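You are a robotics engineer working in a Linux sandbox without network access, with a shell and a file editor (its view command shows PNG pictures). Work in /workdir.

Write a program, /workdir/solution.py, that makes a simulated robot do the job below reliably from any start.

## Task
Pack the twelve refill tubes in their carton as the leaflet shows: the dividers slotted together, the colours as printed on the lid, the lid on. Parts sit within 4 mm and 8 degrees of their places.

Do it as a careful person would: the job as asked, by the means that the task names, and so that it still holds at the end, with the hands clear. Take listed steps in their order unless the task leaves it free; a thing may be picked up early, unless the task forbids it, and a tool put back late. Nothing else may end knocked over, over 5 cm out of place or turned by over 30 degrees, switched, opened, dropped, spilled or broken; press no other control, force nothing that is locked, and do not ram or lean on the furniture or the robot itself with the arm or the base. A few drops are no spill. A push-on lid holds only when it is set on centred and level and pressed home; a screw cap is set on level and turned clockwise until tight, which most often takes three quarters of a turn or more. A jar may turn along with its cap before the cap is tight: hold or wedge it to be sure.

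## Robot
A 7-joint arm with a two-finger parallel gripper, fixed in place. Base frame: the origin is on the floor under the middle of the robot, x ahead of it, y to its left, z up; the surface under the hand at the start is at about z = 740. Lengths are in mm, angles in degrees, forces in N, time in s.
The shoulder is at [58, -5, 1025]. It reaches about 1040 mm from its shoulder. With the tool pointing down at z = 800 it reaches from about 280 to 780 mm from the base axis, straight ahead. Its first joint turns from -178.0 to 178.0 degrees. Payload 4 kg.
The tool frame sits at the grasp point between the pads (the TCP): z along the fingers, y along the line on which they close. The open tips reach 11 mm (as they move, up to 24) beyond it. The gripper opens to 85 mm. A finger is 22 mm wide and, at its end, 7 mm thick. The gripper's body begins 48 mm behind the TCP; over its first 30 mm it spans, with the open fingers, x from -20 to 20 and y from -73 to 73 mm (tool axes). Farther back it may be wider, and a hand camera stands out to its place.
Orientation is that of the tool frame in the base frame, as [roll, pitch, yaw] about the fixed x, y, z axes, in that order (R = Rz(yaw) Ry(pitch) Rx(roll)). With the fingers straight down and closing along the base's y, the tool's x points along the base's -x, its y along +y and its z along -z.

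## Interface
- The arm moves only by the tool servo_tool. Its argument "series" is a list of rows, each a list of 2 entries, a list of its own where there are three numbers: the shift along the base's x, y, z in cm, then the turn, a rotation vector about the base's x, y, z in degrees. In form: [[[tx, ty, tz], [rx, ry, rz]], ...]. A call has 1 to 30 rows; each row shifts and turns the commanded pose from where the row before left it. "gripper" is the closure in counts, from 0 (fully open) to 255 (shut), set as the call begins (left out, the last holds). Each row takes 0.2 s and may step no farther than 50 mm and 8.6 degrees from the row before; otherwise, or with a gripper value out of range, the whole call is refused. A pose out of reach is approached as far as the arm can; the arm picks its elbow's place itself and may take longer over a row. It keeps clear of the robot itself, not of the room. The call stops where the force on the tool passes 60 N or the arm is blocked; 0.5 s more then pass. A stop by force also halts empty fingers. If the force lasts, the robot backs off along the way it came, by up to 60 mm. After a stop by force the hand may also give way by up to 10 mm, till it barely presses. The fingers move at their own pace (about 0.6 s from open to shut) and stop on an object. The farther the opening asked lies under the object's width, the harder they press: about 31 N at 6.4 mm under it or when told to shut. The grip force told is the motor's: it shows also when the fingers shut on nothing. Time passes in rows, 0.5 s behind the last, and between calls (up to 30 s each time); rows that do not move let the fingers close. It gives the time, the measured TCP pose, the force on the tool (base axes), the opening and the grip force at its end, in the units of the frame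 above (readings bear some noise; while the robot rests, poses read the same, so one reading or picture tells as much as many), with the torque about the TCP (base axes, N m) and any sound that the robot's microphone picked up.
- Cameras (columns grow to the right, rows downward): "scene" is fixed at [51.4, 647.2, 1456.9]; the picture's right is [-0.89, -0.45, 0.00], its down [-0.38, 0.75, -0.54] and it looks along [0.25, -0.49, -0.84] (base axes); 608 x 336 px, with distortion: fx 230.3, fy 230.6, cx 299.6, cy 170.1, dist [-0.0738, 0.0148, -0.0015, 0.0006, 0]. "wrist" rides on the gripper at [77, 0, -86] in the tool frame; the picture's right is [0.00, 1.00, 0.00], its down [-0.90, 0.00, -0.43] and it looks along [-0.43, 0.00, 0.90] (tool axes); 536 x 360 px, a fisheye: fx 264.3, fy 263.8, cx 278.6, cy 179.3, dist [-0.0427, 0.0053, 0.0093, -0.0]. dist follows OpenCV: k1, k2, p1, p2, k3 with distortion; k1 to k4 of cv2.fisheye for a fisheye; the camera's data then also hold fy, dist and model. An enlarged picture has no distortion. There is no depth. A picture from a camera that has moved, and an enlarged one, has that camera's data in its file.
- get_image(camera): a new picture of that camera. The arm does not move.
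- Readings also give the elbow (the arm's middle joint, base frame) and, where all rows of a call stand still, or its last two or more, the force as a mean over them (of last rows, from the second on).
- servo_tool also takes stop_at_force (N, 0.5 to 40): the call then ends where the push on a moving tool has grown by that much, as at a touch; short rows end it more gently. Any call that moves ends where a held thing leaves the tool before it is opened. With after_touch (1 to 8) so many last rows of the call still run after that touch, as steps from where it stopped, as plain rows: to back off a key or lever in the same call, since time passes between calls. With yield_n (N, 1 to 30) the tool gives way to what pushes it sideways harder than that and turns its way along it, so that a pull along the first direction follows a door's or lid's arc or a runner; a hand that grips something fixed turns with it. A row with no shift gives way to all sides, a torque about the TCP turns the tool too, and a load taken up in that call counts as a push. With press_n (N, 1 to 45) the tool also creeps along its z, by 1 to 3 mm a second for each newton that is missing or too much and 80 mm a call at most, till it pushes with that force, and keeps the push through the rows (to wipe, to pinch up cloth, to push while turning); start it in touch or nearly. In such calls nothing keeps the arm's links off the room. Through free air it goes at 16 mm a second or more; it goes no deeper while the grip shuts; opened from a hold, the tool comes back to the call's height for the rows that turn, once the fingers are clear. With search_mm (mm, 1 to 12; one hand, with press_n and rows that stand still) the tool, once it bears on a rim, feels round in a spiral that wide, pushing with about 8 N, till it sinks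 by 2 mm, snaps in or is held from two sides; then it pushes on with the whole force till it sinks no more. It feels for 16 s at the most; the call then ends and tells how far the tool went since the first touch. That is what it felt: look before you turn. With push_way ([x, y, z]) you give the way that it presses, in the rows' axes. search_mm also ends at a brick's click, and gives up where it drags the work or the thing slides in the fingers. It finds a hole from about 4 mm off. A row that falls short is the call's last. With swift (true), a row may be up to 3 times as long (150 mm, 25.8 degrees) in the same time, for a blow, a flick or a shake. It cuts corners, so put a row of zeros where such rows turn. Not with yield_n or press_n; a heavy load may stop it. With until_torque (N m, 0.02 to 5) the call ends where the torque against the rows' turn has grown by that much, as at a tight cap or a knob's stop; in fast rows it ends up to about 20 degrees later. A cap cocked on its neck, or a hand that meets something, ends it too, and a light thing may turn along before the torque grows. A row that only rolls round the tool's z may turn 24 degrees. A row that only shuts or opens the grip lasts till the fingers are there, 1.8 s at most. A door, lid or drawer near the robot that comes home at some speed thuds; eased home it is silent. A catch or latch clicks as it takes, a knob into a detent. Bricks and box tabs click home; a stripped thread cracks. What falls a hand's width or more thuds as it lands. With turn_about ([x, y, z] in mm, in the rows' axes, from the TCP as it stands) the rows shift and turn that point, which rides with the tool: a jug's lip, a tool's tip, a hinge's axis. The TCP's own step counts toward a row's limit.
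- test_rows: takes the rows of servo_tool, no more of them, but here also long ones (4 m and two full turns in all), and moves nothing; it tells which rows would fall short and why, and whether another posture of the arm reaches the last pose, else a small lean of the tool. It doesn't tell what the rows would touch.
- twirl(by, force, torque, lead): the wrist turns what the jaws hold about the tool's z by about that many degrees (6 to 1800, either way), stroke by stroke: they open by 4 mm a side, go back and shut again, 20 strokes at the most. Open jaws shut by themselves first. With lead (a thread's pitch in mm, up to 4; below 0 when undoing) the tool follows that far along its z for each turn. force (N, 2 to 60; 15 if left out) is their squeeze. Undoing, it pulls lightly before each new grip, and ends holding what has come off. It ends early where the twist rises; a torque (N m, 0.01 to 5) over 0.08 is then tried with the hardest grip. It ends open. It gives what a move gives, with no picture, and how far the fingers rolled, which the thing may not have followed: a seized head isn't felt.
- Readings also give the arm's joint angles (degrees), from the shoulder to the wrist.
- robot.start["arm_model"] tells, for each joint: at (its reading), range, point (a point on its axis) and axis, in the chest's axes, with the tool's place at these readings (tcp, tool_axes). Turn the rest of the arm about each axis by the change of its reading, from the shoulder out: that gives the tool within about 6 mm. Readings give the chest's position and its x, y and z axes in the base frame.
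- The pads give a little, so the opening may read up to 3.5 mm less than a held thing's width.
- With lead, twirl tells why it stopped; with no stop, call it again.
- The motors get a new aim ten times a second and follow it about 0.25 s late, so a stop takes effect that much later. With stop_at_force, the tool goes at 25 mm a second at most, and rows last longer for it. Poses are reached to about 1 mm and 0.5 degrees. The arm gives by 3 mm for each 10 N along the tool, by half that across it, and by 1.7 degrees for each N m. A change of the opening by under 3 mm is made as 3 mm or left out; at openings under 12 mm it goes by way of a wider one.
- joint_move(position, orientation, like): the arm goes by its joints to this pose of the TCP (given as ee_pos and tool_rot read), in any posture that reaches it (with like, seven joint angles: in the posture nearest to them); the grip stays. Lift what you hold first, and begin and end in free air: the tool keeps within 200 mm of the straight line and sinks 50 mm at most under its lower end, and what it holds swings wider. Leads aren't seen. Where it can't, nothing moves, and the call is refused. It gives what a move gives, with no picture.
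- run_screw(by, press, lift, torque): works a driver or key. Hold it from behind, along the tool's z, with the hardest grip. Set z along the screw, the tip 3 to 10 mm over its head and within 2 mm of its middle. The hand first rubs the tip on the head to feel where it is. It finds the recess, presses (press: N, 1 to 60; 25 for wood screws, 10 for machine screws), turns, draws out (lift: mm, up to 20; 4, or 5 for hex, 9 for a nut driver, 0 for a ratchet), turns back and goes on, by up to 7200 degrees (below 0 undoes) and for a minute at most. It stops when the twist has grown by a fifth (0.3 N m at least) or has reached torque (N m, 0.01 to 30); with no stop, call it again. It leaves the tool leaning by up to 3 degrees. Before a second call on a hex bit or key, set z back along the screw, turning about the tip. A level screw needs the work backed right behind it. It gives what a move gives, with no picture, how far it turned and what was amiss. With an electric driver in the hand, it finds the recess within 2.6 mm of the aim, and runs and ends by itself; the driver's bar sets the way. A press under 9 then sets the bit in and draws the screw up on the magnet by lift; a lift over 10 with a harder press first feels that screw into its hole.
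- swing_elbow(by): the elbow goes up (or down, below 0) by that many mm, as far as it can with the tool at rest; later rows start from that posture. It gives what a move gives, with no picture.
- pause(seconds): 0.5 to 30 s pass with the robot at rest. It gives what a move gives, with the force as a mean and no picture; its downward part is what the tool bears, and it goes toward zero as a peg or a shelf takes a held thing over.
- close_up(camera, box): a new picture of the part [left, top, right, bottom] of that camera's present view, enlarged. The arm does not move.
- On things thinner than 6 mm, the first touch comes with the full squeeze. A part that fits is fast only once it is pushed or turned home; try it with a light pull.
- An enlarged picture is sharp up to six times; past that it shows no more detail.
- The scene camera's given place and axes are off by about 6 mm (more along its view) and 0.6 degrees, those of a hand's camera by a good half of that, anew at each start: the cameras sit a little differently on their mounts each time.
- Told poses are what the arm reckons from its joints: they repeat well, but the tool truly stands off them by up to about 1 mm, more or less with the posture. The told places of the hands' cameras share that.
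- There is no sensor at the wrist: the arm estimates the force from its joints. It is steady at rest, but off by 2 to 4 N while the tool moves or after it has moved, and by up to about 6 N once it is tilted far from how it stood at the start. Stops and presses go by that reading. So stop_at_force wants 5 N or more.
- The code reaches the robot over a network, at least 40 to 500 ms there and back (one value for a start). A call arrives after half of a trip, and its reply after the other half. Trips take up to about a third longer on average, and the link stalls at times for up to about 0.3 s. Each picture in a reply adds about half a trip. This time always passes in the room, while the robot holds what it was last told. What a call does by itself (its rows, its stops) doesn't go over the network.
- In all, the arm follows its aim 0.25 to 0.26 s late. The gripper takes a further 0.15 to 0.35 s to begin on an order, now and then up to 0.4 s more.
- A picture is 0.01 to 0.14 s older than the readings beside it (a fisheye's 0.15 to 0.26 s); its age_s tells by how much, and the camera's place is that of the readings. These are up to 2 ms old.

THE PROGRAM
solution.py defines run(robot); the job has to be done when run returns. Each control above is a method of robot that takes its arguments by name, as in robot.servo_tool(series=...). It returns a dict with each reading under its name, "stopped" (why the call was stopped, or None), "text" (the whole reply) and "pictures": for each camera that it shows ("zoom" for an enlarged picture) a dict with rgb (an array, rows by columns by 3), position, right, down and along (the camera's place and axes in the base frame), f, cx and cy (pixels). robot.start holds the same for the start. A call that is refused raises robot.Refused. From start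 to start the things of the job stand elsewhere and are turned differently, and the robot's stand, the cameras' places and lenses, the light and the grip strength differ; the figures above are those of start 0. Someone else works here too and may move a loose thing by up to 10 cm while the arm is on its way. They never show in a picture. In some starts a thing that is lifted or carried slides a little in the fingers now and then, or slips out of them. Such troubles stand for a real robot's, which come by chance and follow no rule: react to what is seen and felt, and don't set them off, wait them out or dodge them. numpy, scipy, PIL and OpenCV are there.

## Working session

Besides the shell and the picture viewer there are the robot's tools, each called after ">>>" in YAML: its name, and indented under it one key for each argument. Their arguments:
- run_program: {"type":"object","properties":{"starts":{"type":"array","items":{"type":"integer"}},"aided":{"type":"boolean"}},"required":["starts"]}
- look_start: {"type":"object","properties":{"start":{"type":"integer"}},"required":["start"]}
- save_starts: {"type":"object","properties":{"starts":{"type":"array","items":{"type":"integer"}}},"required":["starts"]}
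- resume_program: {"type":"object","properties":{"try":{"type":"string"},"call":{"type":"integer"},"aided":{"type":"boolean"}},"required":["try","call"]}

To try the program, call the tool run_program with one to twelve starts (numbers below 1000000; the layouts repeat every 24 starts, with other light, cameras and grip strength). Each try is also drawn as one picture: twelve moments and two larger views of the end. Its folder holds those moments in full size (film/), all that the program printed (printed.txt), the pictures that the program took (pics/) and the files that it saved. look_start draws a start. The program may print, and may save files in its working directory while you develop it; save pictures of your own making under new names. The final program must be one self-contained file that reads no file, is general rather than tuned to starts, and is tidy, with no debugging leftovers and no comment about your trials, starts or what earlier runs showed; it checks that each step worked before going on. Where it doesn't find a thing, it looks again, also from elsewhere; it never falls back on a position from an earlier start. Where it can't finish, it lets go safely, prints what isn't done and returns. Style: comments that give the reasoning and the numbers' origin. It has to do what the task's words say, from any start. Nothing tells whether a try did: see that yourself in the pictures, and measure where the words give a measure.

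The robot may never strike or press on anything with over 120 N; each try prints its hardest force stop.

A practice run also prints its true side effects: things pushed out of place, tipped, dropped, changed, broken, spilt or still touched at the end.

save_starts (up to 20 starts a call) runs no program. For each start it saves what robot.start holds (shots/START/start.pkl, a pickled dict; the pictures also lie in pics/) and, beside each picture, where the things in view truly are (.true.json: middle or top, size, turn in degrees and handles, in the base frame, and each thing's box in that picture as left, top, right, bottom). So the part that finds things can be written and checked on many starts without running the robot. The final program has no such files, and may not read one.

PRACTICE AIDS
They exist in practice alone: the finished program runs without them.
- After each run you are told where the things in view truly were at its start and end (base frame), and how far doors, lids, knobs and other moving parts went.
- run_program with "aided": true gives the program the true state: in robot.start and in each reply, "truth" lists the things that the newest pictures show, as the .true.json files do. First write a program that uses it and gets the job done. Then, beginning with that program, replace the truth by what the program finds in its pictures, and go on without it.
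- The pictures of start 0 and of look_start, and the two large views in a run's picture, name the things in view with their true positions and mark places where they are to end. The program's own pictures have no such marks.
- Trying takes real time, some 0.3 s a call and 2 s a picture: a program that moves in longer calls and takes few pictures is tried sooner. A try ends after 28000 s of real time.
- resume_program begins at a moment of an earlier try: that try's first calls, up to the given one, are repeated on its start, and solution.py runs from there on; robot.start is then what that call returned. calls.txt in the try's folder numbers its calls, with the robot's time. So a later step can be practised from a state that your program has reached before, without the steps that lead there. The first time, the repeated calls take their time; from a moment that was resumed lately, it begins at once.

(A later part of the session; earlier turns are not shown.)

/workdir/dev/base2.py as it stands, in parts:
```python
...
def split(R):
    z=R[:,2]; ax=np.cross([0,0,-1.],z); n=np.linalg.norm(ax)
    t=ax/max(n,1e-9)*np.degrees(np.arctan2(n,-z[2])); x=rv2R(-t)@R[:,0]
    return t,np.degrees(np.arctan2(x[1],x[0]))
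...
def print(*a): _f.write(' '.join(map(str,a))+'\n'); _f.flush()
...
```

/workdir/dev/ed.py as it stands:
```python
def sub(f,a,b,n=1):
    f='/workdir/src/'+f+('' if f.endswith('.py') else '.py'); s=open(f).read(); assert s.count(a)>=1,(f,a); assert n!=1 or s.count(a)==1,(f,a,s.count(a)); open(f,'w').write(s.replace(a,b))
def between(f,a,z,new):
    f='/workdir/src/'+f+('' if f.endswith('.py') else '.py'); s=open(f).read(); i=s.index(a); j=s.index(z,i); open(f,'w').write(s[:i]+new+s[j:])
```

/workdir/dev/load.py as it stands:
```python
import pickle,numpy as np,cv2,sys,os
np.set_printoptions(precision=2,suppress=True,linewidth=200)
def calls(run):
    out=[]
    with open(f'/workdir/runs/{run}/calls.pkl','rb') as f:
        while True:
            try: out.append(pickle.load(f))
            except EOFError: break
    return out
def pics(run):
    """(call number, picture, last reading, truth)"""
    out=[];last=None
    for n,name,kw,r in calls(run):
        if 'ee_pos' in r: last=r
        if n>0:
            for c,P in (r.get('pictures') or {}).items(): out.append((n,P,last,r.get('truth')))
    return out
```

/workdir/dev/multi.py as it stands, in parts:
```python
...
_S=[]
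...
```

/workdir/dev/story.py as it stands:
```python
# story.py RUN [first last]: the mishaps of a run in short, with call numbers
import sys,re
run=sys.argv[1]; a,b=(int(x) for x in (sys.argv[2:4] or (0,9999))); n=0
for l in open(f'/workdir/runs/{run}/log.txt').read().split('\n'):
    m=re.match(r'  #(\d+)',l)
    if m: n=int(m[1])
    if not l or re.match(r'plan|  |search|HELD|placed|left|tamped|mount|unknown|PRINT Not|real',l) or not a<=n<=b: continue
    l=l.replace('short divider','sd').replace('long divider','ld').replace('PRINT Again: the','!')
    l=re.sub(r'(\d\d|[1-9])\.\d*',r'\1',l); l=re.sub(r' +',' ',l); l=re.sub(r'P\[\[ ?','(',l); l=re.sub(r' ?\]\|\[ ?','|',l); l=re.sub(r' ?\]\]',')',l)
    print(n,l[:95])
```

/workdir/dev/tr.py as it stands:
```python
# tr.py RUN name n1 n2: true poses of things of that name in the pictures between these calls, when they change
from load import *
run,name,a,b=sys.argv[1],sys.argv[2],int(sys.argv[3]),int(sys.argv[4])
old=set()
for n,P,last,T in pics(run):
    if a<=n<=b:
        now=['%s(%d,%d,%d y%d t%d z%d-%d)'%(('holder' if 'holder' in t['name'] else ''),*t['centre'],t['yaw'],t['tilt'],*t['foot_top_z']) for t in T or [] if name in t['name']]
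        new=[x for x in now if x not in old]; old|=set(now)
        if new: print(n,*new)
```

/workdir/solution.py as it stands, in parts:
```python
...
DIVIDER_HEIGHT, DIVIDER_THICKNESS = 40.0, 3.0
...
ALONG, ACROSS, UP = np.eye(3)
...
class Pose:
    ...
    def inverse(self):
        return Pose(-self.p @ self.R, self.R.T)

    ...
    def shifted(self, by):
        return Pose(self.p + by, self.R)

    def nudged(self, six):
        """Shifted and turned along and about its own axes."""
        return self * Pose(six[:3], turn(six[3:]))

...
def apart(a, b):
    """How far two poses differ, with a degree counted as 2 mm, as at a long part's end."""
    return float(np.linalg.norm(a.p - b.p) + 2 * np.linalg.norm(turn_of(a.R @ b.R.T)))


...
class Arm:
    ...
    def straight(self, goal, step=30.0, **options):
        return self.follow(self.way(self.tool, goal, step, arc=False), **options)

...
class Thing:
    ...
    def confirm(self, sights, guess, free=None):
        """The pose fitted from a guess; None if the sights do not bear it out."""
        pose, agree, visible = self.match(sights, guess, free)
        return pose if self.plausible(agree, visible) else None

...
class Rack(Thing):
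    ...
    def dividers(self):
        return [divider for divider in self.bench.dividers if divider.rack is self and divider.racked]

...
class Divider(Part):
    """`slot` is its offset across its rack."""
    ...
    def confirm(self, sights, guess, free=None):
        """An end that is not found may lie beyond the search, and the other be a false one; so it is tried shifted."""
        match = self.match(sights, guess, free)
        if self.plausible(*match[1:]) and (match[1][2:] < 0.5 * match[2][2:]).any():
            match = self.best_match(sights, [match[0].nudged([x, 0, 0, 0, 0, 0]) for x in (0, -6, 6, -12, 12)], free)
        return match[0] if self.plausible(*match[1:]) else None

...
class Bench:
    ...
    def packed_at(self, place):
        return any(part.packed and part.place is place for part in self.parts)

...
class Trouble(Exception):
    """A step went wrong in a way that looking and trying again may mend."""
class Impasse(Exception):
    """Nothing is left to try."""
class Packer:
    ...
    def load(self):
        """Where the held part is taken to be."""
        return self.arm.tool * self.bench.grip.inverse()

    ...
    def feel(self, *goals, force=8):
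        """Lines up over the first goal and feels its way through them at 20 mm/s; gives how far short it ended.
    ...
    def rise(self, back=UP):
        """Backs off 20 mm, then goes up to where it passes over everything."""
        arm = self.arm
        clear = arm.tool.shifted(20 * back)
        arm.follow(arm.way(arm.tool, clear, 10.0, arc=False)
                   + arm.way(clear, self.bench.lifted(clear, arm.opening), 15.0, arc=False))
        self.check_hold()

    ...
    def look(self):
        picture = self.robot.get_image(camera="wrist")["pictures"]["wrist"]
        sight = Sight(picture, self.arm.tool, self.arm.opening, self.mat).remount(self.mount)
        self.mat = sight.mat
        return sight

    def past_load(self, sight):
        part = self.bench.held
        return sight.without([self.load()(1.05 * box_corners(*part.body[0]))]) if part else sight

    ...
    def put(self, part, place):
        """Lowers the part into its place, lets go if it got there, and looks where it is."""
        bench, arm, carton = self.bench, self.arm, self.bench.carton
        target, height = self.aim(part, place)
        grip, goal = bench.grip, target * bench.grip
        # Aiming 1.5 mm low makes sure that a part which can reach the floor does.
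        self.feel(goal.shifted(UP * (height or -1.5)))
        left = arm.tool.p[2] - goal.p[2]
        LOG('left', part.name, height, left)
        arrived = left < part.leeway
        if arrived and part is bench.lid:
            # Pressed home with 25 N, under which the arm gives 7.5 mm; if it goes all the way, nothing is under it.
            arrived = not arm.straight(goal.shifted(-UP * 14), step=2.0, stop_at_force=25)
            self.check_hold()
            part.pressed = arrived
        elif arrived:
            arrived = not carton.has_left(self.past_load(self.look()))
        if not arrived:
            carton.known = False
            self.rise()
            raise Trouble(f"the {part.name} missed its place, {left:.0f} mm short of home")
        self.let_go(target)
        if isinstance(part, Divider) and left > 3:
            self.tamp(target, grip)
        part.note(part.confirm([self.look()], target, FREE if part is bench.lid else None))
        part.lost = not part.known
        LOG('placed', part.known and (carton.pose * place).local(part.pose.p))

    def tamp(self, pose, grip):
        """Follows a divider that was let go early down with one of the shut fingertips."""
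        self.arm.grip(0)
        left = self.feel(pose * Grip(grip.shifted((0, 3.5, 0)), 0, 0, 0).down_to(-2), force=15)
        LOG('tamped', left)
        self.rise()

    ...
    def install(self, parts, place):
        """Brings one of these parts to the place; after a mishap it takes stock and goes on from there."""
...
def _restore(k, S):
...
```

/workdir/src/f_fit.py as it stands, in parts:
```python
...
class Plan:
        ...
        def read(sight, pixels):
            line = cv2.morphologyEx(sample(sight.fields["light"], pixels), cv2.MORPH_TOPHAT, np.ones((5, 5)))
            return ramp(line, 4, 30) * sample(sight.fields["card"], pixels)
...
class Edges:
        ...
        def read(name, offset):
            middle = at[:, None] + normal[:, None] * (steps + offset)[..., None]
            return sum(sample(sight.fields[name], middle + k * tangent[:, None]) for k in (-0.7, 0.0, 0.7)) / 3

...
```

```bash
cd /workdir; sed -n 195,556p src/i_parts.py
```

```text
        for divider, slot in zip(racked, slots - slots.mean()):
            divider.note(divider.confirm(sights, guess.nudged([0, slot, 0, 0, 0, 0])) if score > 0.3 else None)


class Part(Thing):
    """A thing to be packed. `places` are where its kind goes, in the carton's frame, and `play` how far off
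    it can be while in one. The fingers may be made to let go `drop` short of it, and a touch that comes
    earlier than `leeway` means that it has missed. When it falls it ends near one of its `postures`, and
    no farther off than `strays_by`; it is then believed in from a likeness of `likely` on."""
    place = None
    look_from, strays_by, likely = 10.0, 250.0, 0.3

    def turns(self, pose):
        """The turns about its own z that leave it the same."""
        return (0, 180)

    def settled(self, grip):
        """The grip as it is once the fingers have closed."""
        return grip

    def depth_to_spare(self, grip):
        """How far short of a grip the fingers may be stopped, by something lying beside it, and still take it."""
        return 0.0

    def approach(self, pose, grip):
        """The way from which the hand comes for the last 30 mm."""
        return UP

    def is_ready(self):
        return stands(self.pose)

    def steady(self):
        """Whether it lies so that, if it is missed, it will have been moved and not upset."""
        return False

    def astray(self):
        """Out of its usual place, where it may be in the way or be upset."""
        return not self.is_ready() or self.bench.carton.covers(self.pose.p)

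    def rank(self, place):
        """Parts nearest the carton go first, so that none is carried over the others."""
        return np.linalg.norm(self.pose.p - self.bench.carton.pose.p)

    def off(self, place):
        return np.abs((self.bench.carton.pose * place).local(self.pose.p))

    def sits(self, place):
        return self.known and self.pose.tilt < 3 and (self.off(place) < self.play).all()

    def tops(self):
        """Points that fingertips may rest over to slide it along, each with a cost."""
        return [(0.0, self.pose(self.body[0].mean(0)))]

    def strokes(self, shift):
        """Ways to slide it, as (cost, the hand's axes, the stroke). The hand leans outward for more reach, or
        away from what the part is drawn off."""
        towards = self.bench.reach.polar(self.pose.p)[1], bearing(-shift)
        for yaw, (lean, toward) in product(range(0, 360, 15), [(0, 0), *product(range(10, 61, 10), towards)]):
            yield 0.5 * lean, hand_axes(bearing(shift) + yaw, lean, toward), shift

    def pushes(self):
        """Ways to push it once it has fallen, as (one of its own axes, how far)."""
        return []

    def asides(self):
        """Poses to let go of it in when nothing better can be reached, to be taken anew from where it falls."""
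        return []

    def in_hand(self, sight, believed):
        """Where it is in the fingers, if a picture tells that better than the way it was taken."""
        return None

    def face_shown(self, eyes):
        return 1.0

    def trials(self, sight, random, count=8000):
        """Strewn on its colour, in and near its postures, on the table and up to the rim's height over it."""
        table, half = self.bench.table, np.ptp(self.body[0], axis=0) / 2
        pixels = np.argwhere(sight.fields[self.colour] * sight.clear > 0.6)[:, ::-1]
        strayed = np.linalg.norm((sight.on_level(pixels, table + 25) - self.pose.p)[:, :2], axis=1)
        pixels = pixels[strayed < self.strays_by]
        if not len(pixels):
            return []
        axes = jolted(random.choice(self.postures, count), random.uniform(0, 360, (count, 1)) * UP)
        axes = jolted(axes, random.normal(0, 20, (count, 3)) * random.integers(0, 2, (count, 1)))
        heights = table + np.abs(axes[:, 2]) @ half + random.uniform(-35, CARTON[2], count).clip(0)
        return zip(sight.on_level(random.choice(pixels, count), heights), axes)

    def lookalikes(self):
        return []

    def at_rest(self, sights, pose):
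        """A fallen one's fitted pose, put right where the pictures leave it open."""
        return pose

    def bared(self, sight):
        """A copy of the sight without the things that look like it."""
        return sight.without([thing.corners(margin=1.0) for thing in self.lookalikes()
                              if thing is not self and thing.pose and not thing.lost])

    def grounded(self, pose, within):
        """On the table or the carton's floor, unless it is higher than that by more than `within`."""
        gap = lowest(self.body, pose) - self.bench.table - FLOOR * self.bench.carton.covers(pose.p)
        return pose.shifted(-UP * gap) if gap < within else pose

    def search_fallen(self, sights, look_round):
        self.search_places(sights)
        if not self.known:
            self.search_anyhow(sights, look_round)

    def search_places(self, sights):
        """It may have fallen into one of the carton's free places."""
        for place in self.places:
            if not self.known and not self.bench.packed_at(place):
                self.note(self.confirm(sights, self.bench.carton.pose * place))

    def search_anyhow(self, sights, look_round):
        """Looks for it in any pose: first in these sights, then from close by."""
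        bench = self.bench
        guesses, score = hunt([self.bared(sight) for sight in sights], self, bench.carton)
        LOG('hunt', self.name, *guesses[:1], score)
        if score < self.likely - 0.05:
            return
        sights = look_round(guesses[0](self.body[0].mean(0)), 45)
        for rack in bench.racks:
            rack.refresh(sights)
        sights = [self.bared(sight) for sight in sights]
        guesses, score = hunt(sights, self, bench.carton)
        LOG('hunt', self.name, *guesses[:1], score)
        if score > self.likely:
            pose, agree, visible = self.best_match(sights, guesses, FREE)
            kept = self.likeness(sights, pose) / score
            LOG('fallen', pose, agree, visible, kept)
            if agree.sum() >= max(30, 0.5 * visible.sum()) and kept > 0.6:
                self.note(self.grounded(self.at_rest(sights, pose), 4))

    def likeness(self, sights, pose):
        return likeness(sights, self, self.bench.carton, pose.p[None], pose.R[None])[0]


class Divider(Part):
    """`slot` is its offset across its rack."""
    FACES, EDGES = (DIVIDER_THICKNESS, 17.0, 12.0), (DIVIDER_HEIGHT, 49.0, 46.0)
    SHORT_PLACES = [Pose.flat(u, 0, FLOOR + DIVIDER_HEIGHT, 90) for u in PITCH * np.arange(-2, 3)]
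    play = (20, 3, 3)           # the walls fix it lengthwise, and hide its ends
    drop, leeway = 22.0, 30.0   # on a groove's mouth it would stop 40 short
    postures = [turn((tilt, 0, 0)) for tilt in (90, 45, 0)]
    colour = "plate"

    def __init__(self, bench, rack, half_length, slot):
        super().__init__(bench)
        self.rack, self.half_length, self.slot = rack, half_length, slot
        self.body = np.array([[(-half_length, -1.5, -DIVIDER_HEIGHT), (half_length, 1.5, 0)]])
        self.shape = np.vstack([rectangle(half_length, 1.5, z) for z in np.linspace(0, -DIVIDER_HEIGHT, 6)])
        if half_length == SHORT:
            self.name, self.places = "short divider", self.SHORT_PLACES
            self.notches, self.holds = line((0, 0, -3), (0, 0, 3 - NOTCH), 2), (0, -20, 20)
        else:
            self.name, self.places, self.look_from = "long divider", [Pose(UP * (FLOOR + DIVIDER_HEIGHT))], 60.0
            self.notches = np.vstack([line((u, 0, 3 - DIVIDER_HEIGHT), (u, 0, -3 - NOTCH), 2) for u in PITCH * np.arange(-2, 3)])
            self.holds = PITCH * np.array([-0.5, 0.5, -1.5, 1.5])

    def outline(self, sight, pose):
        """In the carton the walls hide the ends."""
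        if pose.tilt > 0.1:
            return plate_outline(self.half_length, sight, pose, self.bench.carton)
        return divider_outline(self.half_length)[:2 if self.bench.carton.covers(pose.p) else 4]

    def confirm(self, sights, guess, free=None):
        """An end that is not found may lie beyond the search, and the other be a false one; so it is tried shifted."""
        match = self.match(sights, guess, free)
        if self.plausible(*match[1:]) and (match[1][2:] < 0.5 * match[2][2:]).any():
            match = self.best_match(sights, [match[0].nudged([x, 0, 0, 0, 0, 0]) for x in (0, -6, 6, -12, 12)], free)
        return match[0] if self.plausible(*match[1:]) else None

    @staticmethod
    def plausible(agree, visible):
        return agree[:2].sum() >= max(12, 0.6 * visible[:2].sum()) and (agree[2:].sum() >= 3 or visible[2:].sum() < 5)

    @property
    def racked(self):
        """Unless it has been taken out, or was seen elsewhere."""
        if self.packed or self.lost or self is self.bench.held:
            return False
        return not self.pose or self.is_ready() and abs(self.pose.p[2] - self.bench.table - RACKED) < 3

    def note(self, pose):
        """One in its rack tells where that is, unless it has fallen in, maybe into another slot."""
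        fell = self.lost
        super().note(pose)
        if pose and self.racked:
            if self.rack.pose and self.pose.R[:, 0] @ self.rack.pose.R[:, 0] < 0:
                self.pose = spun(self.pose, 180)
            if fell:
                self.slot = RACK_PITCH * round(self.rack.pose.local(self.pose.p)[1] / RACK_PITCH)
            else:
                self.rack.note(self.pose.nudged([0, -self.slot, 0, 0, 0, 0]))

    def in_slot(self):
        return self.rack.pose.nudged([0, self.slot, 0, 0, 0, 0])

    def is_ready(self):
        return self.pose.tilt < 0.1

    def steady(self):
        return self.racked

    def astray(self):
        return not self.racked

    def search(self, sights, plan):
        """The edge of one that lies looks like the top of one that stands; after a fall its face has to show too."""
        if self.racked:
            self.rack.search(sights, plan)
            return
        pose = self.confirm(sights, self.in_slot() if self.lost else self.pose)
        self.note(None if pose and self.lost and self.likeness([self.bared(s) for s in sights], pose) < 0.3 else pose)

    def search_fallen(self, sights, look_round):
        """In a groove its face hardly shows, so it is only taken to be there if it is seen nowhere else."""
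        self.search_anyhow(sights, look_round)
        self.search_places(sights)

    def lookalikes(self):
        """Tubes too, as they may stand in front of it; packed dividers show only thin edges."""
        return [part for part in self.bench.parts if not part.packed] + [self.bench.leaflet]

    def bared(self, sight):
        """In front of the carton it shows only by its hue, which is 0.06 to 0.15 yellower than the walls'."""
        card, hue = sight.fields["card"], sight.fields["hue"]
        carton = sight.clear - sight.without([self.bench.carton.corners()]).clear
        walls = np.percentile(np.append(hue[carton * card > 0.5], 0.5), 40)
        share = np.maximum(1 - carton, ramp(hue - walls, 0.03, 0.08))
        sight = super().bared(sight)
        sight.fields = {**sight.fields, "plate": share * card, "lit plate": share * sight.fields["lit card"]}
        return sight

    def probes(self, eyes):
        """Card inside its border, and none 3.5 mm beside that as each eye sees it, even edge on."""
        inside, outside = [], []
        for points, along, out in borders(self.half_length, self.half_length / 4):
            beside = unit(np.cross(along, eyes - points))
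            inside.append(points - 3 * out)
            outside.append(points + 3.5 * beside * np.sign(beside @ out)[..., None])
        return [("plate", np.vstack(inside), 0.55), ("plate", np.concatenate(outside, -2), -0.45)]

    def face_shown(self, eyes):
        return np.abs(unit(eyes - self.body[0].mean(0))[:, 0, 1]) + 0.02

    def at_rest(self, sights, pose):
        """Upright if it nearly is, for it does not turn over and stand. Else turned so that the notches are
        where they show; and flat if it nearly is or that fits about as well, since the pictures tell its slope
        to about 10 degrees only."""
        ways = pose, pose.nudged([0, 0, -DIVIDER_HEIGHT, 0, 180, 0])
        if min(way.tilt for way in ways) < 7:
            pose = min(ways, key=lambda way: way.tilt)
            upright, racked = Pose.flat(*pose.p, pose.yaw), self.bench.table + RACKED
            return Pose.flat(*pose.p[:2], racked, pose.yaw) if abs(pose.p[2] - racked) < 4 else upright
        notches = np.vstack([way(self.notches) for way in ways])
        pose = min(ways, key=lambda way: sum(sample(s.fields["lit plate"], s.project(way(self.notches))).sum()
                                             for s in sights if s.sees(notches).mean() > 0.7))
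        middle = self.body[0].mean(0)
        axes = aligning(pose.R[:, 1] * np.sign(pose.R[2, 1]), UP) @ pose.R
        flat, agree, _ = self.match(sights, self.grounded(Pose(pose(middle) - axes @ middle, axes), 8))
        level = abs(pose.R[2, 1]) > np.cos(np.radians(12))
        return flat if level or agree.sum() > 0.85 * self.match(sights, pose, FREE)[1].sum() else pose

    def grips(self, pose):
        """By the faces, as deep as the rack allows, for it may slide, or less deep where another lies against
        it; the long one over a cell, between two notches."""
        if pose.tilt > 0.1:
            yield from self.odd_grips
            return
        for x, lean, across in product(self.holds, range(-40, 41, 8), range(-9, 10, 3)):
            grip = pinch((x, 0, 0), self.FACES, lean, across)
            for shy in (0, 6, 13, 20) if abs(lean) <= 16 and not across else (0,):
                cost = 0.2 * abs(lean) + 4 * abs(across) + 0.15 * abs(x) + 1.5 * shy
                yield cost, grip.down_to(RACK_HEIGHT - RACKED + 0.5 + shy)

    @cached_property
    def odd_grips(self):
        """One that leans is taken by its faces, from any side where it stands out, with the tips 5 mm or more
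        inside its border; one that lies, by its long edges, beside the notches. Where the tips cannot pass its
        lower face, flat ones would climb over the 3 mm edge; so the hand leans, and takes it with their corners."""
        grips, length, ends = [], self.half_length, (13 - self.half_length, self.half_length - 13)
        entries = [*product((0, *ends), (0, -DIVIDER_HEIGHT)), *product((-length, length), DIVIDER_HEIGHT * np.array([0, -0.5, -1]))]
        for (x, z), lean, depth in product(entries, range(-180, 180, 20), (22, 14, 8)):
            entry = Pose((x, 0, z), turn((0, lean, 0)))
            if (np.abs(entry(-UP * depth) - self.body[0].mean(0)) < (length - 5, 1, DIVIDER_HEIGHT / 2 - 5)).all():
                for across in (0, -10, 10, -20, 20):
                    grip = pinch(-UP * depth, (DIVIDER_THICKNESS, 17.0 + abs(across) / 2, 12.0), 0, across)
                    grips.append((0.15 * abs(lean) + 0.3 * abs(across) + 22 - depth, grip.at(entry * grip)))
        face = Pose((0, 0, -DIVIDER_HEIGHT / 2), turn((-90, 0, 0)))
        for x, yaw in product([x for x in (*self.holds, *ends) if x], (0, 180)):
            edgewise = [(0.3 * abs(lean) + 0.5 * abs(across),
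                         pinch((x, 0, 0), self.EDGES, lean, across, 6.5 + 20 * np.tan(np.radians(abs(across)))))
                        for lean, across in product((0, -20, 20, -40, 40), (0, -15, 15))]
            edgewise += [(15 + 0.8 * abs(abs(lean) - 45), pinch((x, 0, 0), self.EDGES, lean).down_to(-2.0))
                         for lean in (-45, 45, -35, 35, -25, 25)]
            grips += [(cost + 4 * abs(x) / length, grip.at(spun(face, yaw) * grip)) for cost, grip in edgewise]
        return [(cost, grip) for cost, grip in grips if clearance(hand_boxes(grip.width)[8:], grip, self.shape) > 3]

    def tops(self):
        spots = product((0, -self.half_length / 2, self.half_length / 2), (0, -10, 10, -20, 20))
        return [(0.2 * abs(x) + 0.3 * abs(z), self.pose((x, 0, z - DIVIDER_HEIGHT / 2))) for x, z in spots]

    def pushes(self):
        return product((-ALONG, ALONG), (15, 27, 110))

    def settled(self, grip):
        """Held by the faces, it lines up with the pads, however they stood."""
        if grip.width > DIVIDER_THICKNESS:
            return grip
        axes = aligning(grip.R[:, 1] * np.sign(grip.R[1, 1]), ACROSS) @ grip.R
        tips = grip(UP * tip_reach(grip.width)) * (1, 0, 1)
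        return grip.at(Pose(tips - axes[:, 2] * tip_reach(grip.width), axes))

    def depth_to_spare(self, grip):
        """Stopped by its top edge, they would be the whole depth short."""
        return -lowest(hand_boxes(grip.width), grip) - 10 if self.is_ready() else 0.0

    def approach(self, pose, grip):
        """Straight up out of a slot; else along the fingers, and in its own plane if they take it by the faces."""
        if pose.tilt < 0.1:
            return UP
        return -pose.R @ unit(grip.R[:, 2] * (1, grip.width > DIVIDER_THICKNESS, 1))

    def clear_of_all(self, poses):
        points = self.bench.obstacles(self)
        return [pose for pose in poses
                if clearance(self.body, pose, points) > 20 and self.bench.inset(self.corners(pose)).min() > 0]

    def asides(self):
        """Flat, or with one edge on the table and leaning so far that it falls flat."""
        poses = []
        for spot, yaw, (slope, roll) in product(self.bench.free_spots(self, 3), range(0, 360, 45),
                                                [(0, 0), *product([55], range(0, 360, 45))]):
            axes = turn((0, 0, yaw)) @ turn((90 - slope, 0, 0)) @ turn((0, roll, 0))
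            poses.append(self.grounded(Pose(spot - axes @ self.body[0].mean(0), axes), np.inf))
        return self.clear_of_all(poses)

    def rests(self):
        """Standing on its edge where there is room, else in its slot; and, on the way there from lying flat,
        leaning at 45 degrees on a rack and past its corner."""
        bench, slope, props = self.bench, 45.0, []
        stood = self.clear_of_all(Pose.flat(*spot[:2], bench.table + DIVIDER_HEIGHT, yaw)
                                  for spot, yaw in product(bench.free_spots(self, 10), range(0, 180, 30)))
        for rack, side, end in product(bench.racks, (0, 90, 180, 270), (-1, 1)):
            along, out = np.abs(rack.body[0, 1] @ turn((0, 0, side)))[:2]
            if rack.known and along > self.half_length / 2:
                x = end * max(along + 36 - self.half_length, 0)
                edge = spun(rack.pose, side).nudged([x, out, RACK_HEIGHT - RACKED, 90 - slope, 0, 0])
                props.append(edge.nudged([0, 1.5, DIVIDER_HEIGHT - RACK_HEIGHT / np.sin(np.radians(slope)), 0, 0, 0]))
        return stood[:15] or [self.in_slot()], [pose for pose in props if bench.inset(self.corners(pose)).min() > -15]


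class Tube(Part):
    play = (9, 9, 3)
    drop, leeway = 34.0, 36.0   # on the dividers it would stop 40 short
    postures, strays_by = [turn((0, 90, 0))], np.inf
    body = np.array([[(-TUBE_RADIUS, -TUBE_RADIUS, -TUBE_HEIGHT / 2), (TUBE_RADIUS, TUBE_RADIUS, TUBE_HEIGHT / 2)]])
    shape = np.vstack([ring(TUBE_RADIUS, 32) + UP * z for z in (30, 18, 6, -6, -18, -30)] + [ring(8, 8) + UP * 30])
```

```bash
cd /workdir; grep -H "divider missed" runs/*/printed.txt | sed 's/runs\///; s/printed.txt:Again: the//' | tail -40; ls runs | wc -l; grep -l "^Packed" runs/*/printed.txt | wc -l
```

```text
016_start23/ long divider missed its place, 5 mm short of home
016_start23/ long divider missed its place, 6 mm short of home
016_start23/ long divider missed its place, 5 mm short of home
016_start23/ long divider missed its place, 3 mm short of home
016_start23/ long divider missed its place, 3 mm short of home
016_start23/ long divider missed its place, 2 mm short of home
037_start47/ short divider missed its place, 67 mm short of home
038_start2/ short divider missed its place, 48 mm short of home
045_start62/ long divider missed its place, 1 mm short of home
045_start62/ long divider missed its place, -0 mm short of home
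045_start62/ long divider missed its place, -0 mm short of home
045_start62/ long divider missed its place, -1 mm short of home
045_start62/ long divider missed its place, -1 mm short of home
045_start62/ long divider missed its place, -1 mm short of home
045_start62/ long divider missed its place, -1 mm short of home
045_start62/ long divider missed its place, -0 mm short of home
045_start62/ long divider missed its place, -1 mm short of home
045_start62/ long divider missed its place, -1 mm short of home
045_start62/ long divider missed its place, -1 mm short of home
045_start62/ long divider missed its place, -0 mm short of home
045_start62/ long divider missed its place, -1 mm short of home
045_start62/ long divider missed its place, -0 mm short of home
045_start62/ long divider missed its place, -1 mm short of home
045_start62/ long divider missed its place, 0 mm short of home
045_start62/ long divider missed its place, -1 mm short of home
045_start62/ long divider missed its place, -0 mm short of home
048_start93/ short divider missed its place, 66 mm short of home
240
91
```

```bash
cd /workdir; grep -H "Again: the short divider missed" runs/*/log.txt | cut -c1-120; cd dev; for r in 037_start47 038_start2 048_start93; do echo == $r; python3 story.py $r | grep -v 'has left' | grep -B2 -A7 'sd missed' | cut -c1-150; python3 tr.py $r carton 0 200 | cut -c1-80 | head -8; done
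```

```text
runs/037_start47/log.txt:PRINT Again: the short divider missed its place, 67 mm short of home
runs/038_start2/log.txt:PRINT Again: the short divider missed its place, 48 mm short of home
runs/041_start18/log.txt:PRINT Again: the short divider missed its place, 66 mm short of home
runs/044_start49/log.txt:PRINT Again: the short divider missed its place, 67 mm short of home
runs/048_start93/log.txt:PRINT Again: the short divider missed its place, 66 mm short of home
runs/049_start103/log.txt:PRINT Again: the short divider missed its place, 66 mm short of home
runs/062_start126/log.txt:PRINT Again: the short divider missed its place, 53 mm short of home
== 037_start47
52 TAKE sd (700 -333 790|0. 0. 81) True
68 TAKE sd (669 -328 790|0. 0. 81) True
81 ! sd missed its place, 67 mm short of home
81 SET DOWN sd (673 -329 790|0. 0. 80) 0.00
90 TAKE sd (673 -323 790|0. 0. 80) True
98 ! sd slipped out of the fingers
104 hunt sd (644 -330 752|78 -98 -57) 116 0.75
110 hunt sd (683 -337 756|89 74 54) 109 0.77
110 SLIDE sd [-65 23 0. ] [-65 23 0. ] (662 -333 792|173 -46 0.) (array([0., 0., 0.]), -30)
118 ! sd could not be taken where it lay
2 (460,-511,775 y177 t0 z740-810)
36 (461,-510,775 y176 t0 z740-810)
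65 (461,-511,775 y176 t0 z740-810)
== 038_start2
21 TAKE sd (38 593 788|0. 0. 61) True
34 ! sd missed its place, 48 mm short of home
34 SET DOWN sd (451 213 778|0. 0. 30) 0.00
47 hunt sd (438 211 791|-7 -4 29) 0.54
53 hunt sd (443 208 779|1 -1 -149) 0.76
53 TAKE sd (444 209 778|0. 0. 30) True
71 TAKE sd (66 578 788|0. 0. 61) True
80 DROP sd
82 ! sd slipped out of the fingers
2 (337,457,775 y-153 t0 z740-810)
36 (337,456,775 y-153 t0 z740-810)
66 (338,455,775 y-152 t0 z740-810)
== 048_start93
68 TAKE sd (42 621 790|0. 0. 52) True
84 TAKE sd (16 640 790|0. 0. 52) True
97 ! sd missed its place, 66 mm short of home
97 SET DOWN sd (502 378 780|0. 0. 30) 0.00
110 TAKE sd (497 375 780|0. 0. 30) True
126 TAKE ld (99 749 790|0. 0. -58) True
146 TAKE red tube (440 281 770|0. 0. 0.) True
162 TAKE blue tube (652 518 770|0. 0. 0.) True
178 TAKE yellow tube (719 238 770|0. 0. 0.) True
194 TAKE yellow tube (612 396 770|0. 0. 0.) True
2 (342,472,775 y94 t0 z740-810)
33 (343,473,775 y94 t0 z740-810)
36 (343,472,775 y94 t0 z740-810)
81 (344,472,775 y93 t0 z740-810)
99 (344,472,775 y94 t0 z740-810)
```

```bash
cd /workdir/dev; cat load.py | head -50; cat > t70.py <<'E'
from load import *
import re,glob,os
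rows=[]
for d in sorted(glob.glob('/workdir/runs/0[3-6]*')):
    run=os.path.basename(d)
    if int(run[:3])<37 or not os.path.exists(d+'/log.txt'): continue
    L=open(d+'/log.txt').read().split('\n')
    held=[(i,l) for i,l in enumerate(L) if l.startswith('HELD') and 'short divider' in l]
    if not held: continue
    try: TT={n:T for n,P,last,T in pics(run)}
    except Exception as e: continue
    for i,l in held:
        n=int(l.split()[1]); T=TT.get(n)
        if not T: continue
        nums=[float(x) for x in re.findall(r'-?\d+\.?\d*',l.split('P[[')[1])]
        p=np.array(nums[:3]); yaw=np.radians(nums[5])
        c=[t for t in T if 'short div' in t['name'] and abs(t['centre'][2]-(p[2]-20))<12]
        if not c: continue
        t=c[0]; dlt=np.array(t['centre'])[:2]-p[:2]
        al=dlt@[np.cos(yaw),np.sin(yaw)]
        left=next((x for x in L[i:i+14] if x.startswith('left')),None)
        if left: rows.append((run,n,al,t['tilt'],float(left.split()[-1])))
a=np.array([r[2] for r in rows]); print(len(a),a.mean(),a.std(),np.percentile(np.abs(a),[50,90,99]))
for r in rows:
    if abs(r[2])>1.8 or r[4]>30: print(r[0],r[1],'%.1f'%r[2],r[3],r[4])
E
python3 t70.py
```

```text
import pickle,numpy as np,cv2,sys,os
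np.set_printoptions(precision=2,suppress=True,linewidth=200)
def calls(run):
    out=[]
    with open(f'/workdir/runs/{run}/calls.pkl','rb') as f:
        while True:
            try: out.append(pickle.load(f))
            except EOFError: break
    return out
def pics(run):
    """(call number, picture, last reading, truth)"""
    out=[];last=None
    for n,name,kw,r in calls(run):
        if 'ee_pos' in r: last=r
        if n>0:
            for c,P in (r.get('pictures') or {}).items(): out.append((n,P,last,r.get('truth')))
    return out
601 0.06326936376025195 0.7973639704661826 [0.47 1.19 2.27]
037_start47 78 5.8 0 66.8
038_start2 31 -2.8 0 48.2
039_start7 49 -1.9 0 -0.2
040_start2 31 2.5 0 -0.2
040_start2 79 1.8 0 -0.1
040_start7 47 -2.3 0 -0.0
040_start7 63 -2.2 0 -0.1
040_start7 79 -2.1 1 -0.1
044_start49 109 -4.7 0 66.9
044_start52 47 1.9 0 0.0
044_start52 63 1.8 0 0.2
044_start52 113 2.2 0 -0.4
048_start93 94 -4.0 0 66.1
049_start103 46 -3.7 0 65.6
062_start126 50 0.2 0 52.9
```

```bash
cd /workdir; cat dev/multi.py; cat dev/rec.py; cat dev/build.sh; sed -n 50,130p src/h_arm.py; sed -n 1,98p src/c_geom.py
```

```text
# multi.py RUN:CALL ...: one solution.py that can go on from any of these moments (CALL = a picture call; resume at the move before it)
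from load import *
import sys,os
os.system('sh /workdir/dev/build.sh'); T=[]
for a in sys.argv[1:]:
    run,n=a.split(':'); C=calls(run)
    n=min(m for m,name,_,r in C if m>=int(n) and 'state' in r and name=='get_image')
    S=[r for m,_,_,r in C if m==n][0]['state']; st=C[0][3]
    m,last=[(m,r) for m,_,_,r in C if m<=n and 'ee_pos' in r][-1]
    T.append((list(last['ee_pos']),{k:st[k] for k in ('arm_model','chest position','chest axes')},S)); print(run,m)
open('/workdir/solution.py','a').write(f'''
_T={T!r}
_S=[]
_rec=Rec.__init__
def _r(s,robot):
    _rec(s,robot); t=min(_T,key=lambda t:np.linalg.norm(np.subtract(t[0],robot.start['ee_pos']))); _S.append(t[2]); s.start=dict(t[1],**robot.start)
Rec.__init__=_r
def _survey(k): _restore(k,_S[0])
Packer.survey=_survey
''')

# ======== development only
import pickle as _pk, time as _tm
_f = open('log.txt', 'w')
def LOG(*a):
    with np.printoptions(precision=2, suppress=True, linewidth=200):
        _f.write(' '.join(('%.2f' % x if isinstance(x, float) and abs(x) < 1 else '%.1f' % x if isinstance(x, float) else 'P[%s|%s]' % (np.round(x.p, 1), np.round(turn_of(x.R), 1)) if isinstance(x, Pose) else str(x)) for x in a) + '\n'); _f.flush()
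_P = []
_init = Packer.__init__
def _new(s, robot): _init(s, robot); _P.append(s)
Packer.__init__ = _new
def _things(b): return b.parts + [b.carton, b.leaflet, *b.racks]
def _pp(p): return p and (p.p.tolist(), p.R.tolist())
def _state():
    if not _P: return None
    k = _P[0]; b = k.bench
    return dict(things=[(_pp(t.pose), bool(t.known), bool(t.packed), bool(t.lost), t.places.index(t.place) if getattr(t, 'place', None) else None) for t in _things(b)],
                colours=b.lid.colours, home=_pp(b.lid.home), table=float(b.table), bare=b.bare is not None and b.bare.tolist(), brink=b.brink is not None and b.brink.tolist(), slots=[d.slot for d in b.dividers], mount=k.mount.tolist(), mat=k.mat is not None and k.mat.tolist(),
                held=b.held and b.parts.index(b.held), grip=b.grip and (_pp(b.grip), b.grip.width, b.grip.spread, b.grip.release))
def _restore(k, S):
    b = k.bench; P = lambda p: p and Pose(*p)
    for t, (pose, t.known, t.packed, t.lost, place) in zip(_things(b), S['things']):
        t.pose = P(pose)
        if place is not None: t.place = t.places[place]
    b.lid.colours, b.lid.home, b.table, b.bare = S['colours'], P(S['home']), S['table'], np.array(S['bare'])
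    b.brink = np.array(S.get('brink') or [[[-2e3,-2e3]],[[2e3,-2e3]],[[2e3,2e3]],[[-2e3,2e3]]], np.float32)
    if b.brink.ndim == 3: b.brink = ConvexHull(b.brink[:, 0]).equations
    for d, slot in zip(b.dividers, S.get('slots', [])): d.slot = slot
    k.mount, k.mat = np.array(S['mount']), np.array(S['mat'])
    if S['held'] is not None: b.held, b.grip = b.parts[S['held']], Grip(P(S['grip'][0]), *S['grip'][1:])
    LOG('mount', k.mount, b.carton.pose)
class Rec:
    def __init__(s, robot):
        s._r = robot; s.start = robot.start; s.Refused = robot.Refused; s.n = 0; s.last = robot.start
        s.f = open('calls.pkl', 'wb'); _pk.dump((0, 'start', {}, dict(robot.start)), s.f); s.f.flush()
    def __getattr__(s, name):
        def call(**kw):
            s.n += 1
            r = getattr(s._r, name)(**kw)
            _pk.dump((s.n, name, kw, dict(r, state=_state())), s.f); s.f.flush()
            if 'ee_pos' in r:
                extra = [l for l in r['text'].split('\n') if not l.startswith(('time_s', 'ee_pos', 'tool_rot', 'contact_f', 'ft_t', 'gripper_', 'joint', 'elbow', 'chest', 'mean force'))]
                LOG('  #%d' % s.n, name[:5], len(kw.get('series', [])), ' '.join('%s=%s' % (k[:4], v) for k, v in kw.items() if k != 'series'), 't%.0f' % r['time_s'], *r['ee_pos'], '|', *[int(x) for x in r['tool_rot']], 'F', *[int(x) for x in r['contact_force']], 'w', r['gripper_width'], 'g%d' % r['gripper_force'], 'q', *[int(q) for q in r['joint angles']], ' | '.join(e[:110] for e in extra))
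            else:
                LOG('  #%d' % s.n, name, kw.get('camera', ''))
            return r
        return call
_run = run
def run(robot):
    import builtins, traceback
    def _p(*a): LOG('PRINT', *a); builtins.print(*a)
    globals()['print'] = _p
    t = _tm.time()
    try: _run(Rec(robot))
    except Exception: LOG(traceback.format_exc()); raise
    finally: LOG('real', _tm.time() - t, 'cpu', _tm.process_time())
cd /workdir && cat src/*.py dev/rec.py > solution.py && python3 -m py_compile solution.py && echo built

    STILL = [[0.0, 0.0, 0.0], [0.0, 0.0, 0.0]]

    def __init__(self, robot):
        self.robot = robot
        self.reach = Reach(robot.start)
        self.last = robot.start

    @property
    def tool(self):
        axes = Rotation.from_euler("xyz", self.last["tool_rot"], degrees=True).as_matrix()
        return Pose(self.last["ee_pos"], axes)

    @property
    def opening(self):
        return self.last["gripper_width"]

    @property
    def tangled(self):
        """Whether the wrist has passed through the straight position, which leaves joint 7 half a turn off, or
        the upper arm leans backward, with joint 1 turned away from the hand and toward its stop."""
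        joints = self.last["joint angles"]
        return joints[5] < 0 or abs(joints[0] - self.reach.polar(self.tool.p)[1]) > 90

    def way(self, start, goal, step=40.0, arc=True):
        """Poses from start to goal: round the shoulder, and turning the way that keeps joint 7 off its stop."""
        (lean0, yaw0), (lean1, yaw1) = lean_and_yaw(start.R), lean_and_yaw(goal.R)
        (r0, a0), (r1, a1) = self.reach.polar(start.p), self.reach.polar(goal.p)
        spin = wrap(yaw1 - yaw0)
        if arc:
            now = self.last["joint angles"][6]
            roll = self.reach.posture(goal)[4] - now - wrap(self.reach.posture(start)[4] - now)
            spin += 360 * round((roll + a1 - a0 - spin) / 360)
        length = max(np.linalg.norm(goal.p - start.p), arc * np.radians(abs(a1 - a0)) * max(r0, r1))
        count = max(length / step, (abs(spin) + np.linalg.norm(lean1 - lean0)) / 7.5)
        # A long move starts and ends with a row of half the length, so that nothing is jerked.
        shares = np.ones(max(1, int(np.ceil(count - 1e-6))))
        if len(shares) > 2 and step > 10:
            shares = np.concatenate([[0.5], shares[1:], [0.5]])
        poses = []
        for s in np.cumsum(shares) / shares.sum():
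            p = start.p + s * (goal.p - start.p)
            if arc:
                p = self.reach.point(r0 + s * (r1 - r0), a0 + s * (a1 - a0), p[2])
            poses.append(Pose(p, turn((0, 0, yaw0 + s * spin)) @ turn(lean0 + s * (lean1 - lean0)) @ FINGERS_DOWN))
        return poses

    def follow(self, poses, rest=1, **options):
        """Runs through the poses; False if the robot stopped or fell short on the way."""
        rows, before = [], self.tool
        for pose in poses:
            rows.append([((pose.p - before.p) / 10).tolist(), turn_of(pose.R @ before.R.T).tolist()])
            before = pose
        rows += [self.STILL] * rest
        for first in range(0, len(rows), 30):
            self.last = self.robot.servo_tool(series=rows[first:first + 30], **options)
            if self.last["stopped"] or np.linalg.norm(self.tool.p - poses[min(first + 29, len(poses) - 1)].p) > 6:
                return False
        return True

    def straight(self, goal, step=30.0, **options):
        return self.follow(self.way(self.tool, goal, step, arc=False), **options)

    def raise_elbow(self):
        """The servo shares each turn of the hand with the elbow, which so creeps sideways and down."""
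        if self.last["elbow"][2] < self.reach.elbow_height(self.tool) - 30:
            self.last = self.robot.swing_elbow(by=300)

    def unwind(self, tool):
        """Goes by the joints to a pose, with the elbow up and the wrist bent the usual way."""
        like = [self.reach.polar(tool.p)[1], 10.0, 0.0, *self.reach.posture(tool)[1:]]
        angles = Rotation.from_matrix(tool.R).as_euler("xyz", degrees=True)
        try:
            self.last = self.robot.joint_move(position=tool.p.tolist(), orientation=angles.tolist(), like=list(map(float, like)))
        except self.robot.Refused as reason:
            print("The joints stay as they are:", reason)

    def grip(self, opening):
        """Counts for an opening, from the gripper's own readings; 0 shuts it with the full squeeze."""
        counts = np.interp(opening, (0, 2.9, 18.0, 33.3, 42.8, 85.1), (255, 245, 200, 155, 128, 0))
        self.last = self.robot.servo_tool(series=[self.STILL], gripper=int(round(counts)))

# ---------------------------------------------------------------- geometry

ALONG, ACROSS, UP = np.eye(3)
FINGERS_DOWN = np.diag([1.0, -1.0, -1.0])


def wrap(angle, period=360.0):
    return (angle + period / 2) % period - period / 2


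def unit(v):
    return v / np.maximum(np.linalg.norm(v, axis=-1, keepdims=True), 1e-9)


def heading(angle):
    return np.array([np.cos(np.radians(angle)), np.sin(np.radians(angle)), 0.0])


def bearing(v):
    return float(np.degrees(np.arctan2(v[1], v[0])))


def turn(vector):
    """Rotation matrix of a rotation vector given in degrees."""
    return cv2.Rodrigues(np.radians(np.asarray(vector, float)))[0]


def turn_of(matrix):
    return np.degrees(Rotation.from_matrix(matrix).as_rotvec())


def angle_between(a, b):
    return float(np.degrees(np.arccos(np.clip(unit(a) @ unit(b), -1, 1))))


def aligning(a, b):
    """Rotation matrix that turns one direction into another the short way."""
    return turn(unit(np.cross(a, b)) * angle_between(a, b))


class Pose:
    """A place and an orientation; called on points, it carries them to the outer frame."""

    def __init__(self, p=(0, 0, 0), R=np.eye(3)):
        self.p, self.R = np.array(p, float), np.array(R, float)

    @staticmethod
    def flat(x, y, z, yaw):
        return Pose((x, y, z), turn((0, 0, yaw)))

    def __call__(self, points):
        return np.asarray(points, float) @ self.R.T + self.p

    def __mul__(self, other):
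        return Pose(self(other.p), self.R @ other.R)

    def inverse(self):
        return Pose(-self.p @ self.R, self.R.T)

    def local(self, points):
        return (np.asarray(points, float) - self.p) @ self.R

    def shifted(self, by):
        return Pose(self.p + by, self.R)

    def nudged(self, six):
        """Shifted and turned along and about its own axes."""
        return self * Pose(six[:3], turn(six[3:]))

    def moved(self, six):
        """Shifted and turned along and about the outer axes."""
        return Pose(self.p + six[:3], turn(six[3:]) @ self.R)

    @property
    def yaw(self):
        return bearing(self.R[:, 0])

    @property
    def tilt(self):
        return angle_between(self.R[:, 2], UP)


def apart(a, b):
    """How far two poses differ, with a degree counted as 2 mm, as at a long part's end."""
    return float(np.linalg.norm(a.p - b.p) + 2 * np.linalg.norm(turn_of(a.R @ b.R.T)))


def hand_axes(yaw, lean=0.0, toward=0.0):
    """Tool axes: fingers down, camera on the side `yaw`, tips swung by `lean` `toward` a bearing."""
    return turn(lean * heading(toward - 90)) @ turn((0, 0, yaw)) @ FINGERS_DOWN


def lean_and_yaw(R):
    """The reverse of hand_axes, with the lean as a rotation vector that turns along with the yaw."""
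    lean = turn_of(aligning(-UP, R[:, 2]))
    yaw = bearing(turn(-lean) @ R[:, 0])
    return lean @ turn((0, 0, yaw)), yaw
```

```bash
cd /workdir; cp -r src src_v7; cd dev; python3 - <<'E'
from ed import *
sub('k_job','''        if not arrived:
            carton.known = False
            self.rise()
            raise Trouble(f"the {part.name} missed its place, {left:.0f} mm short of home")
''','''        if not arrived:
            carton.known = False
            self.back_out(part)
            raise Trouble(f"the {part.name} missed its place, {left:.0f} mm short of home")
''')
sub('k_job','''    def tamp(self, pose, grip):''','''    def back_out(self, part):
        """Draws back a part that has missed. A short divider that has turned in the fingers can wedge between
        the walls and take the light carton along; it is then set back, and rocked to one side or the other."""
        carton, stop, foot = self.bench.carton, self.arm.tool, self.load().shifted(-UP * DIVIDER_HEIGHT)
        self.rise()
        for rock in (10, -10) if part.name == "short divider" else ():
            stayed = carton.confirm([self.past_load(self.look())], carton.pose)
            if stayed and apart(stayed, carton.pose) < 8:
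                return
            self.feel(stop)
            self.arm.straight(foot.nudged([0, 0, 0, 0, rock, 0]) * foot.inverse() * self.arm.tool, 2.0, stop_at_force=8)
            self.rise()

    def tamp(self, pose, grip):''')
E
python3 multi.py 062_start126:50; cat >> ../solution.py <<'E'
def _survey2(k):
    _restore(k,_S[0])
    try: k.put(k.bench.held, Divider.SHORT_PLACES[[i for i,p in enumerate(Divider.SHORT_PLACES) if not k.bench.packed_at(p)][0]])
    except Trouble as t: print(t)
    k.look()
    k.install(k.bench.dividers[:-1], Divider.SHORT_PLACES[1])
    raise Impasse('test over')
Packer.survey=_survey2
E
```

```text
built
062_start126 49
```

>>> resume_program:
  try: "062_start126"
  call: 49
  aided: true

```text
start 126: the program ran to its end; ended at 127 s after 11 calls; force stops 0; side effects: none; picture: runs/063_start126/film.png
truly, at the start (base frame, mm): tube carton middle [232.0, 496.0, 775.0], turned -43.0 degrees; short divider middle [-74.0, 620.0, 770.0], turned 41.0 degrees; short divider middle [-53.0, 596.0, 770.0], turned 41.0 degrees; short divider middle [-32.0, 572.0, 770.0], turned 41.0 degrees; short divider middle [-11.0, 548.0, 770.0], turned 41.0 degrees; short divider middle [10.0, 524.0, 770.0], turned 41.0 degrees; long divider middle [-6.0, 697.0, 770.0], turned -43.0 degrees; red refill tube middle [553.0, 255.0, 770.0], turned 144.0 degrees; blue refill tube middle [426.0, 306.0, 770.0], turned -40.0 degrees; yellow refill tube middle [585.0, 195.0, 770.0], turned 41.0 degrees; yellow refill tube middle [428.0, 103.0, 770.0], turned 70.0 degrees; red refill tube middle [374.0, 182.0, 770.0], turned -60.0 degrees; blue refill tube middle [103.0, 452.0, 770.0], turned 135.0 degrees; blue refill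 tube middle [283.0, 307.0, 770.0], turned -171.0 degrees; red refill tube middle [504.0, 215.0, 770.0], turned -25.0 degrees; yellow refill tube middle [310.0, 598.0, 770.0], turned -152.0 degrees
truly, at the end (base frame, mm): tube carton middle [231.0, 496.0, 775.0], turned -44.0 degrees; short divider middle [-74.0, 620.0, 770.0], turned 41.0 degrees; short divider middle [-53.0, 596.0, 770.0], turned 41.0 degrees; short divider middle [-32.0, 572.0, 770.0], turned 41.0 degrees; short divider middle [263.0, 465.0, 763.0], turned 46.0 degrees; short divider middle [295.0, 434.0, 763.0], turned 46.0 degrees; long divider middle [-6.0, 697.0, 770.0], turned -43.0 degrees; red refill tube middle [553.0, 255.0, 770.0], turned 144.0 degrees; blue refill tube middle [426.0, 306.0, 770.0], turned -40.0 degrees; yellow refill tube middle [585.0, 195.0, 770.0], turned 41.0 degrees; yellow refill tube middle [428.0, 103.0, 770.0], turned 70.0 degrees; red refill tube middle [374.0, 182.0, 770.0], turned -60.0 degrees; blue refill tube middle [103.0, 452.0, 770.0], turned 135.0 degrees; blue refill tube middle [283.0, 307.0, 770.0], turned -171.0 degrees; red refill tube middle [504.0, 215.0, 770.0], turned -25.0 degrees; yellow refill tube middle [310.0, 598.0, 770.0], turned -152.0 degrees
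Stopped: test over
Not packed: short divider, short divider, short divider, long divider, red tube, red tube, red tube, red tube, blue tube, blue tube, blue tube, blue tube, yellow tube, yellow tube, yellow tube, yellow tube, lid
```

```bash
cd /workdir/dev; grep -v '^  fit' ../runs/063_start126/log.txt | head -8 | cut -c1-140; grep '^  fit' ../runs/063_start126/log.txt | head -1; python3 multi.py 062_start126:50; cat >> ../solution.py <<'E'
def _survey2(k):
    _restore(k,_S[0])
    k.back_out(k.bench.held)
    k.look()
    k.bench.carton.known=False
    k.install(k.bench.dividers[:-1], Divider.SHORT_PLACES[1])
    raise Impasse('test over')
Packer.survey=_survey2
E
```

```text
mount [ 0.01 -0.42 -3.98 -0.23 -0.23  0.05] P[[232.4 496.  740. ]|[  0.    0.  136.6]]
  #1 servo 2  t111 264.5 465.7 880.7 | 179 0 46 F 0 0 1 w 2.9 g25 q 64 36 -2 87 2 56 -21 
  #2 get_image wrist
HELD 2 short divider P[[264.3 465.5 881.6]|[-0.2  0.  46.5]]
  #3 servo 2  t112 263.2 465.2 881.7 | -179 0 46 F -1 0 1 w 2.9 g24 q 64 35 -2 88 1 56 -21 
  #4 servo 27 stop=8 t119 263.1 464.9 781.9 | -179 0 46 F 1 -1 2 w 2.9 g25 q 64 44 -2 93 2 42 -22 stopped in row 27: the force on the tool c
left short divider 0.00 -0.20
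  #5 get_image wrist
  fit carton [-0.29  1.33  0.  ] [ 0.    0.   -0.68] [25 15 24 24] [43 15 24 24] True
built
062_start126 49
```

>>> resume_program:
  try: "062_start126"
  call: 52
  aided: true

```text
start 126: the program ran to its end; ended at 190 s after 39 calls; force stops 0; side effects: none; picture: runs/064_start126/film.png
truly, at the start (base frame, mm): tube carton middle [232.0, 496.0, 775.0], turned -43.0 degrees; short divider middle [-74.0, 620.0, 770.0], turned 41.0 degrees; short divider middle [-53.0, 596.0, 770.0], turned 41.0 degrees; short divider middle [-32.0, 572.0, 770.0], turned 41.0 degrees; short divider middle [-11.0, 548.0, 770.0], turned 41.0 degrees; short divider middle [10.0, 524.0, 770.0], turned 41.0 degrees; long divider middle [-6.0, 697.0, 770.0], turned -43.0 degrees; red refill tube middle [553.0, 255.0, 770.0], turned 144.0 degrees; blue refill tube middle [426.0, 306.0, 770.0], turned -40.0 degrees; yellow refill tube middle [585.0, 195.0, 770.0], turned 41.0 degrees; yellow refill tube middle [428.0, 103.0, 770.0], turned 70.0 degrees; red refill tube middle [374.0, 182.0, 770.0], turned -60.0 degrees; blue refill tube middle [103.0, 452.0, 770.0], turned 135.0 degrees; blue refill tube middle [283.0, 307.0, 770.0], turned -171.0 degrees; red refill tube middle [504.0, 215.0, 770.0], turned -25.0 degrees; yellow refill tube middle [310.0, 598.0, 770.0], turned -152.0 degrees
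truly, at the end (base frame, mm): tube carton middle [232.0, 493.0, 775.0], turned -45.0 degrees; short divider middle [-74.0, 620.0, 770.0], turned 41.0 degrees; short divider middle [-53.0, 596.0, 770.0], turned 41.0 degrees; short divider middle [-32.0, 572.0, 770.0], turned 41.0 degrees; short divider middle [263.0, 461.0, 763.0], turned 45.0 degrees; short divider middle [294.0, 430.0, 763.0], turned 45.0 degrees; long divider middle [-6.0, 697.0, 770.0], turned -43.0 degrees; red refill tube middle [553.0, 255.0, 770.0], turned 144.0 degrees; blue refill tube middle [426.0, 306.0, 770.0], turned -40.0 degrees; yellow refill tube middle [585.0, 195.0, 770.0], turned 41.0 degrees; yellow refill tube middle [428.0, 103.0, 770.0], turned 70.0 degrees; red refill tube middle [374.0, 182.0, 770.0], turned -60.0 degrees; blue refill tube middle [103.0, 452.0, 770.0], turned 135.0 degrees; blue refill tube middle [283.0, 307.0, 770.0], turned -171.0 degrees; red refill tube middle [504.0, 215.0, 770.0], turned -25.0 degrees; yellow refill tube middle [310.0, 598.0, 770.0], turned -152.0 degrees
Stopped: test over
Not packed: short divider, short divider, short divider, long divider, red tube, red tube, red tube, red tube, blue tube, blue tube, blue tube, blue tube, yellow tube, yellow tube, yellow tube, yellow tube, lid
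```

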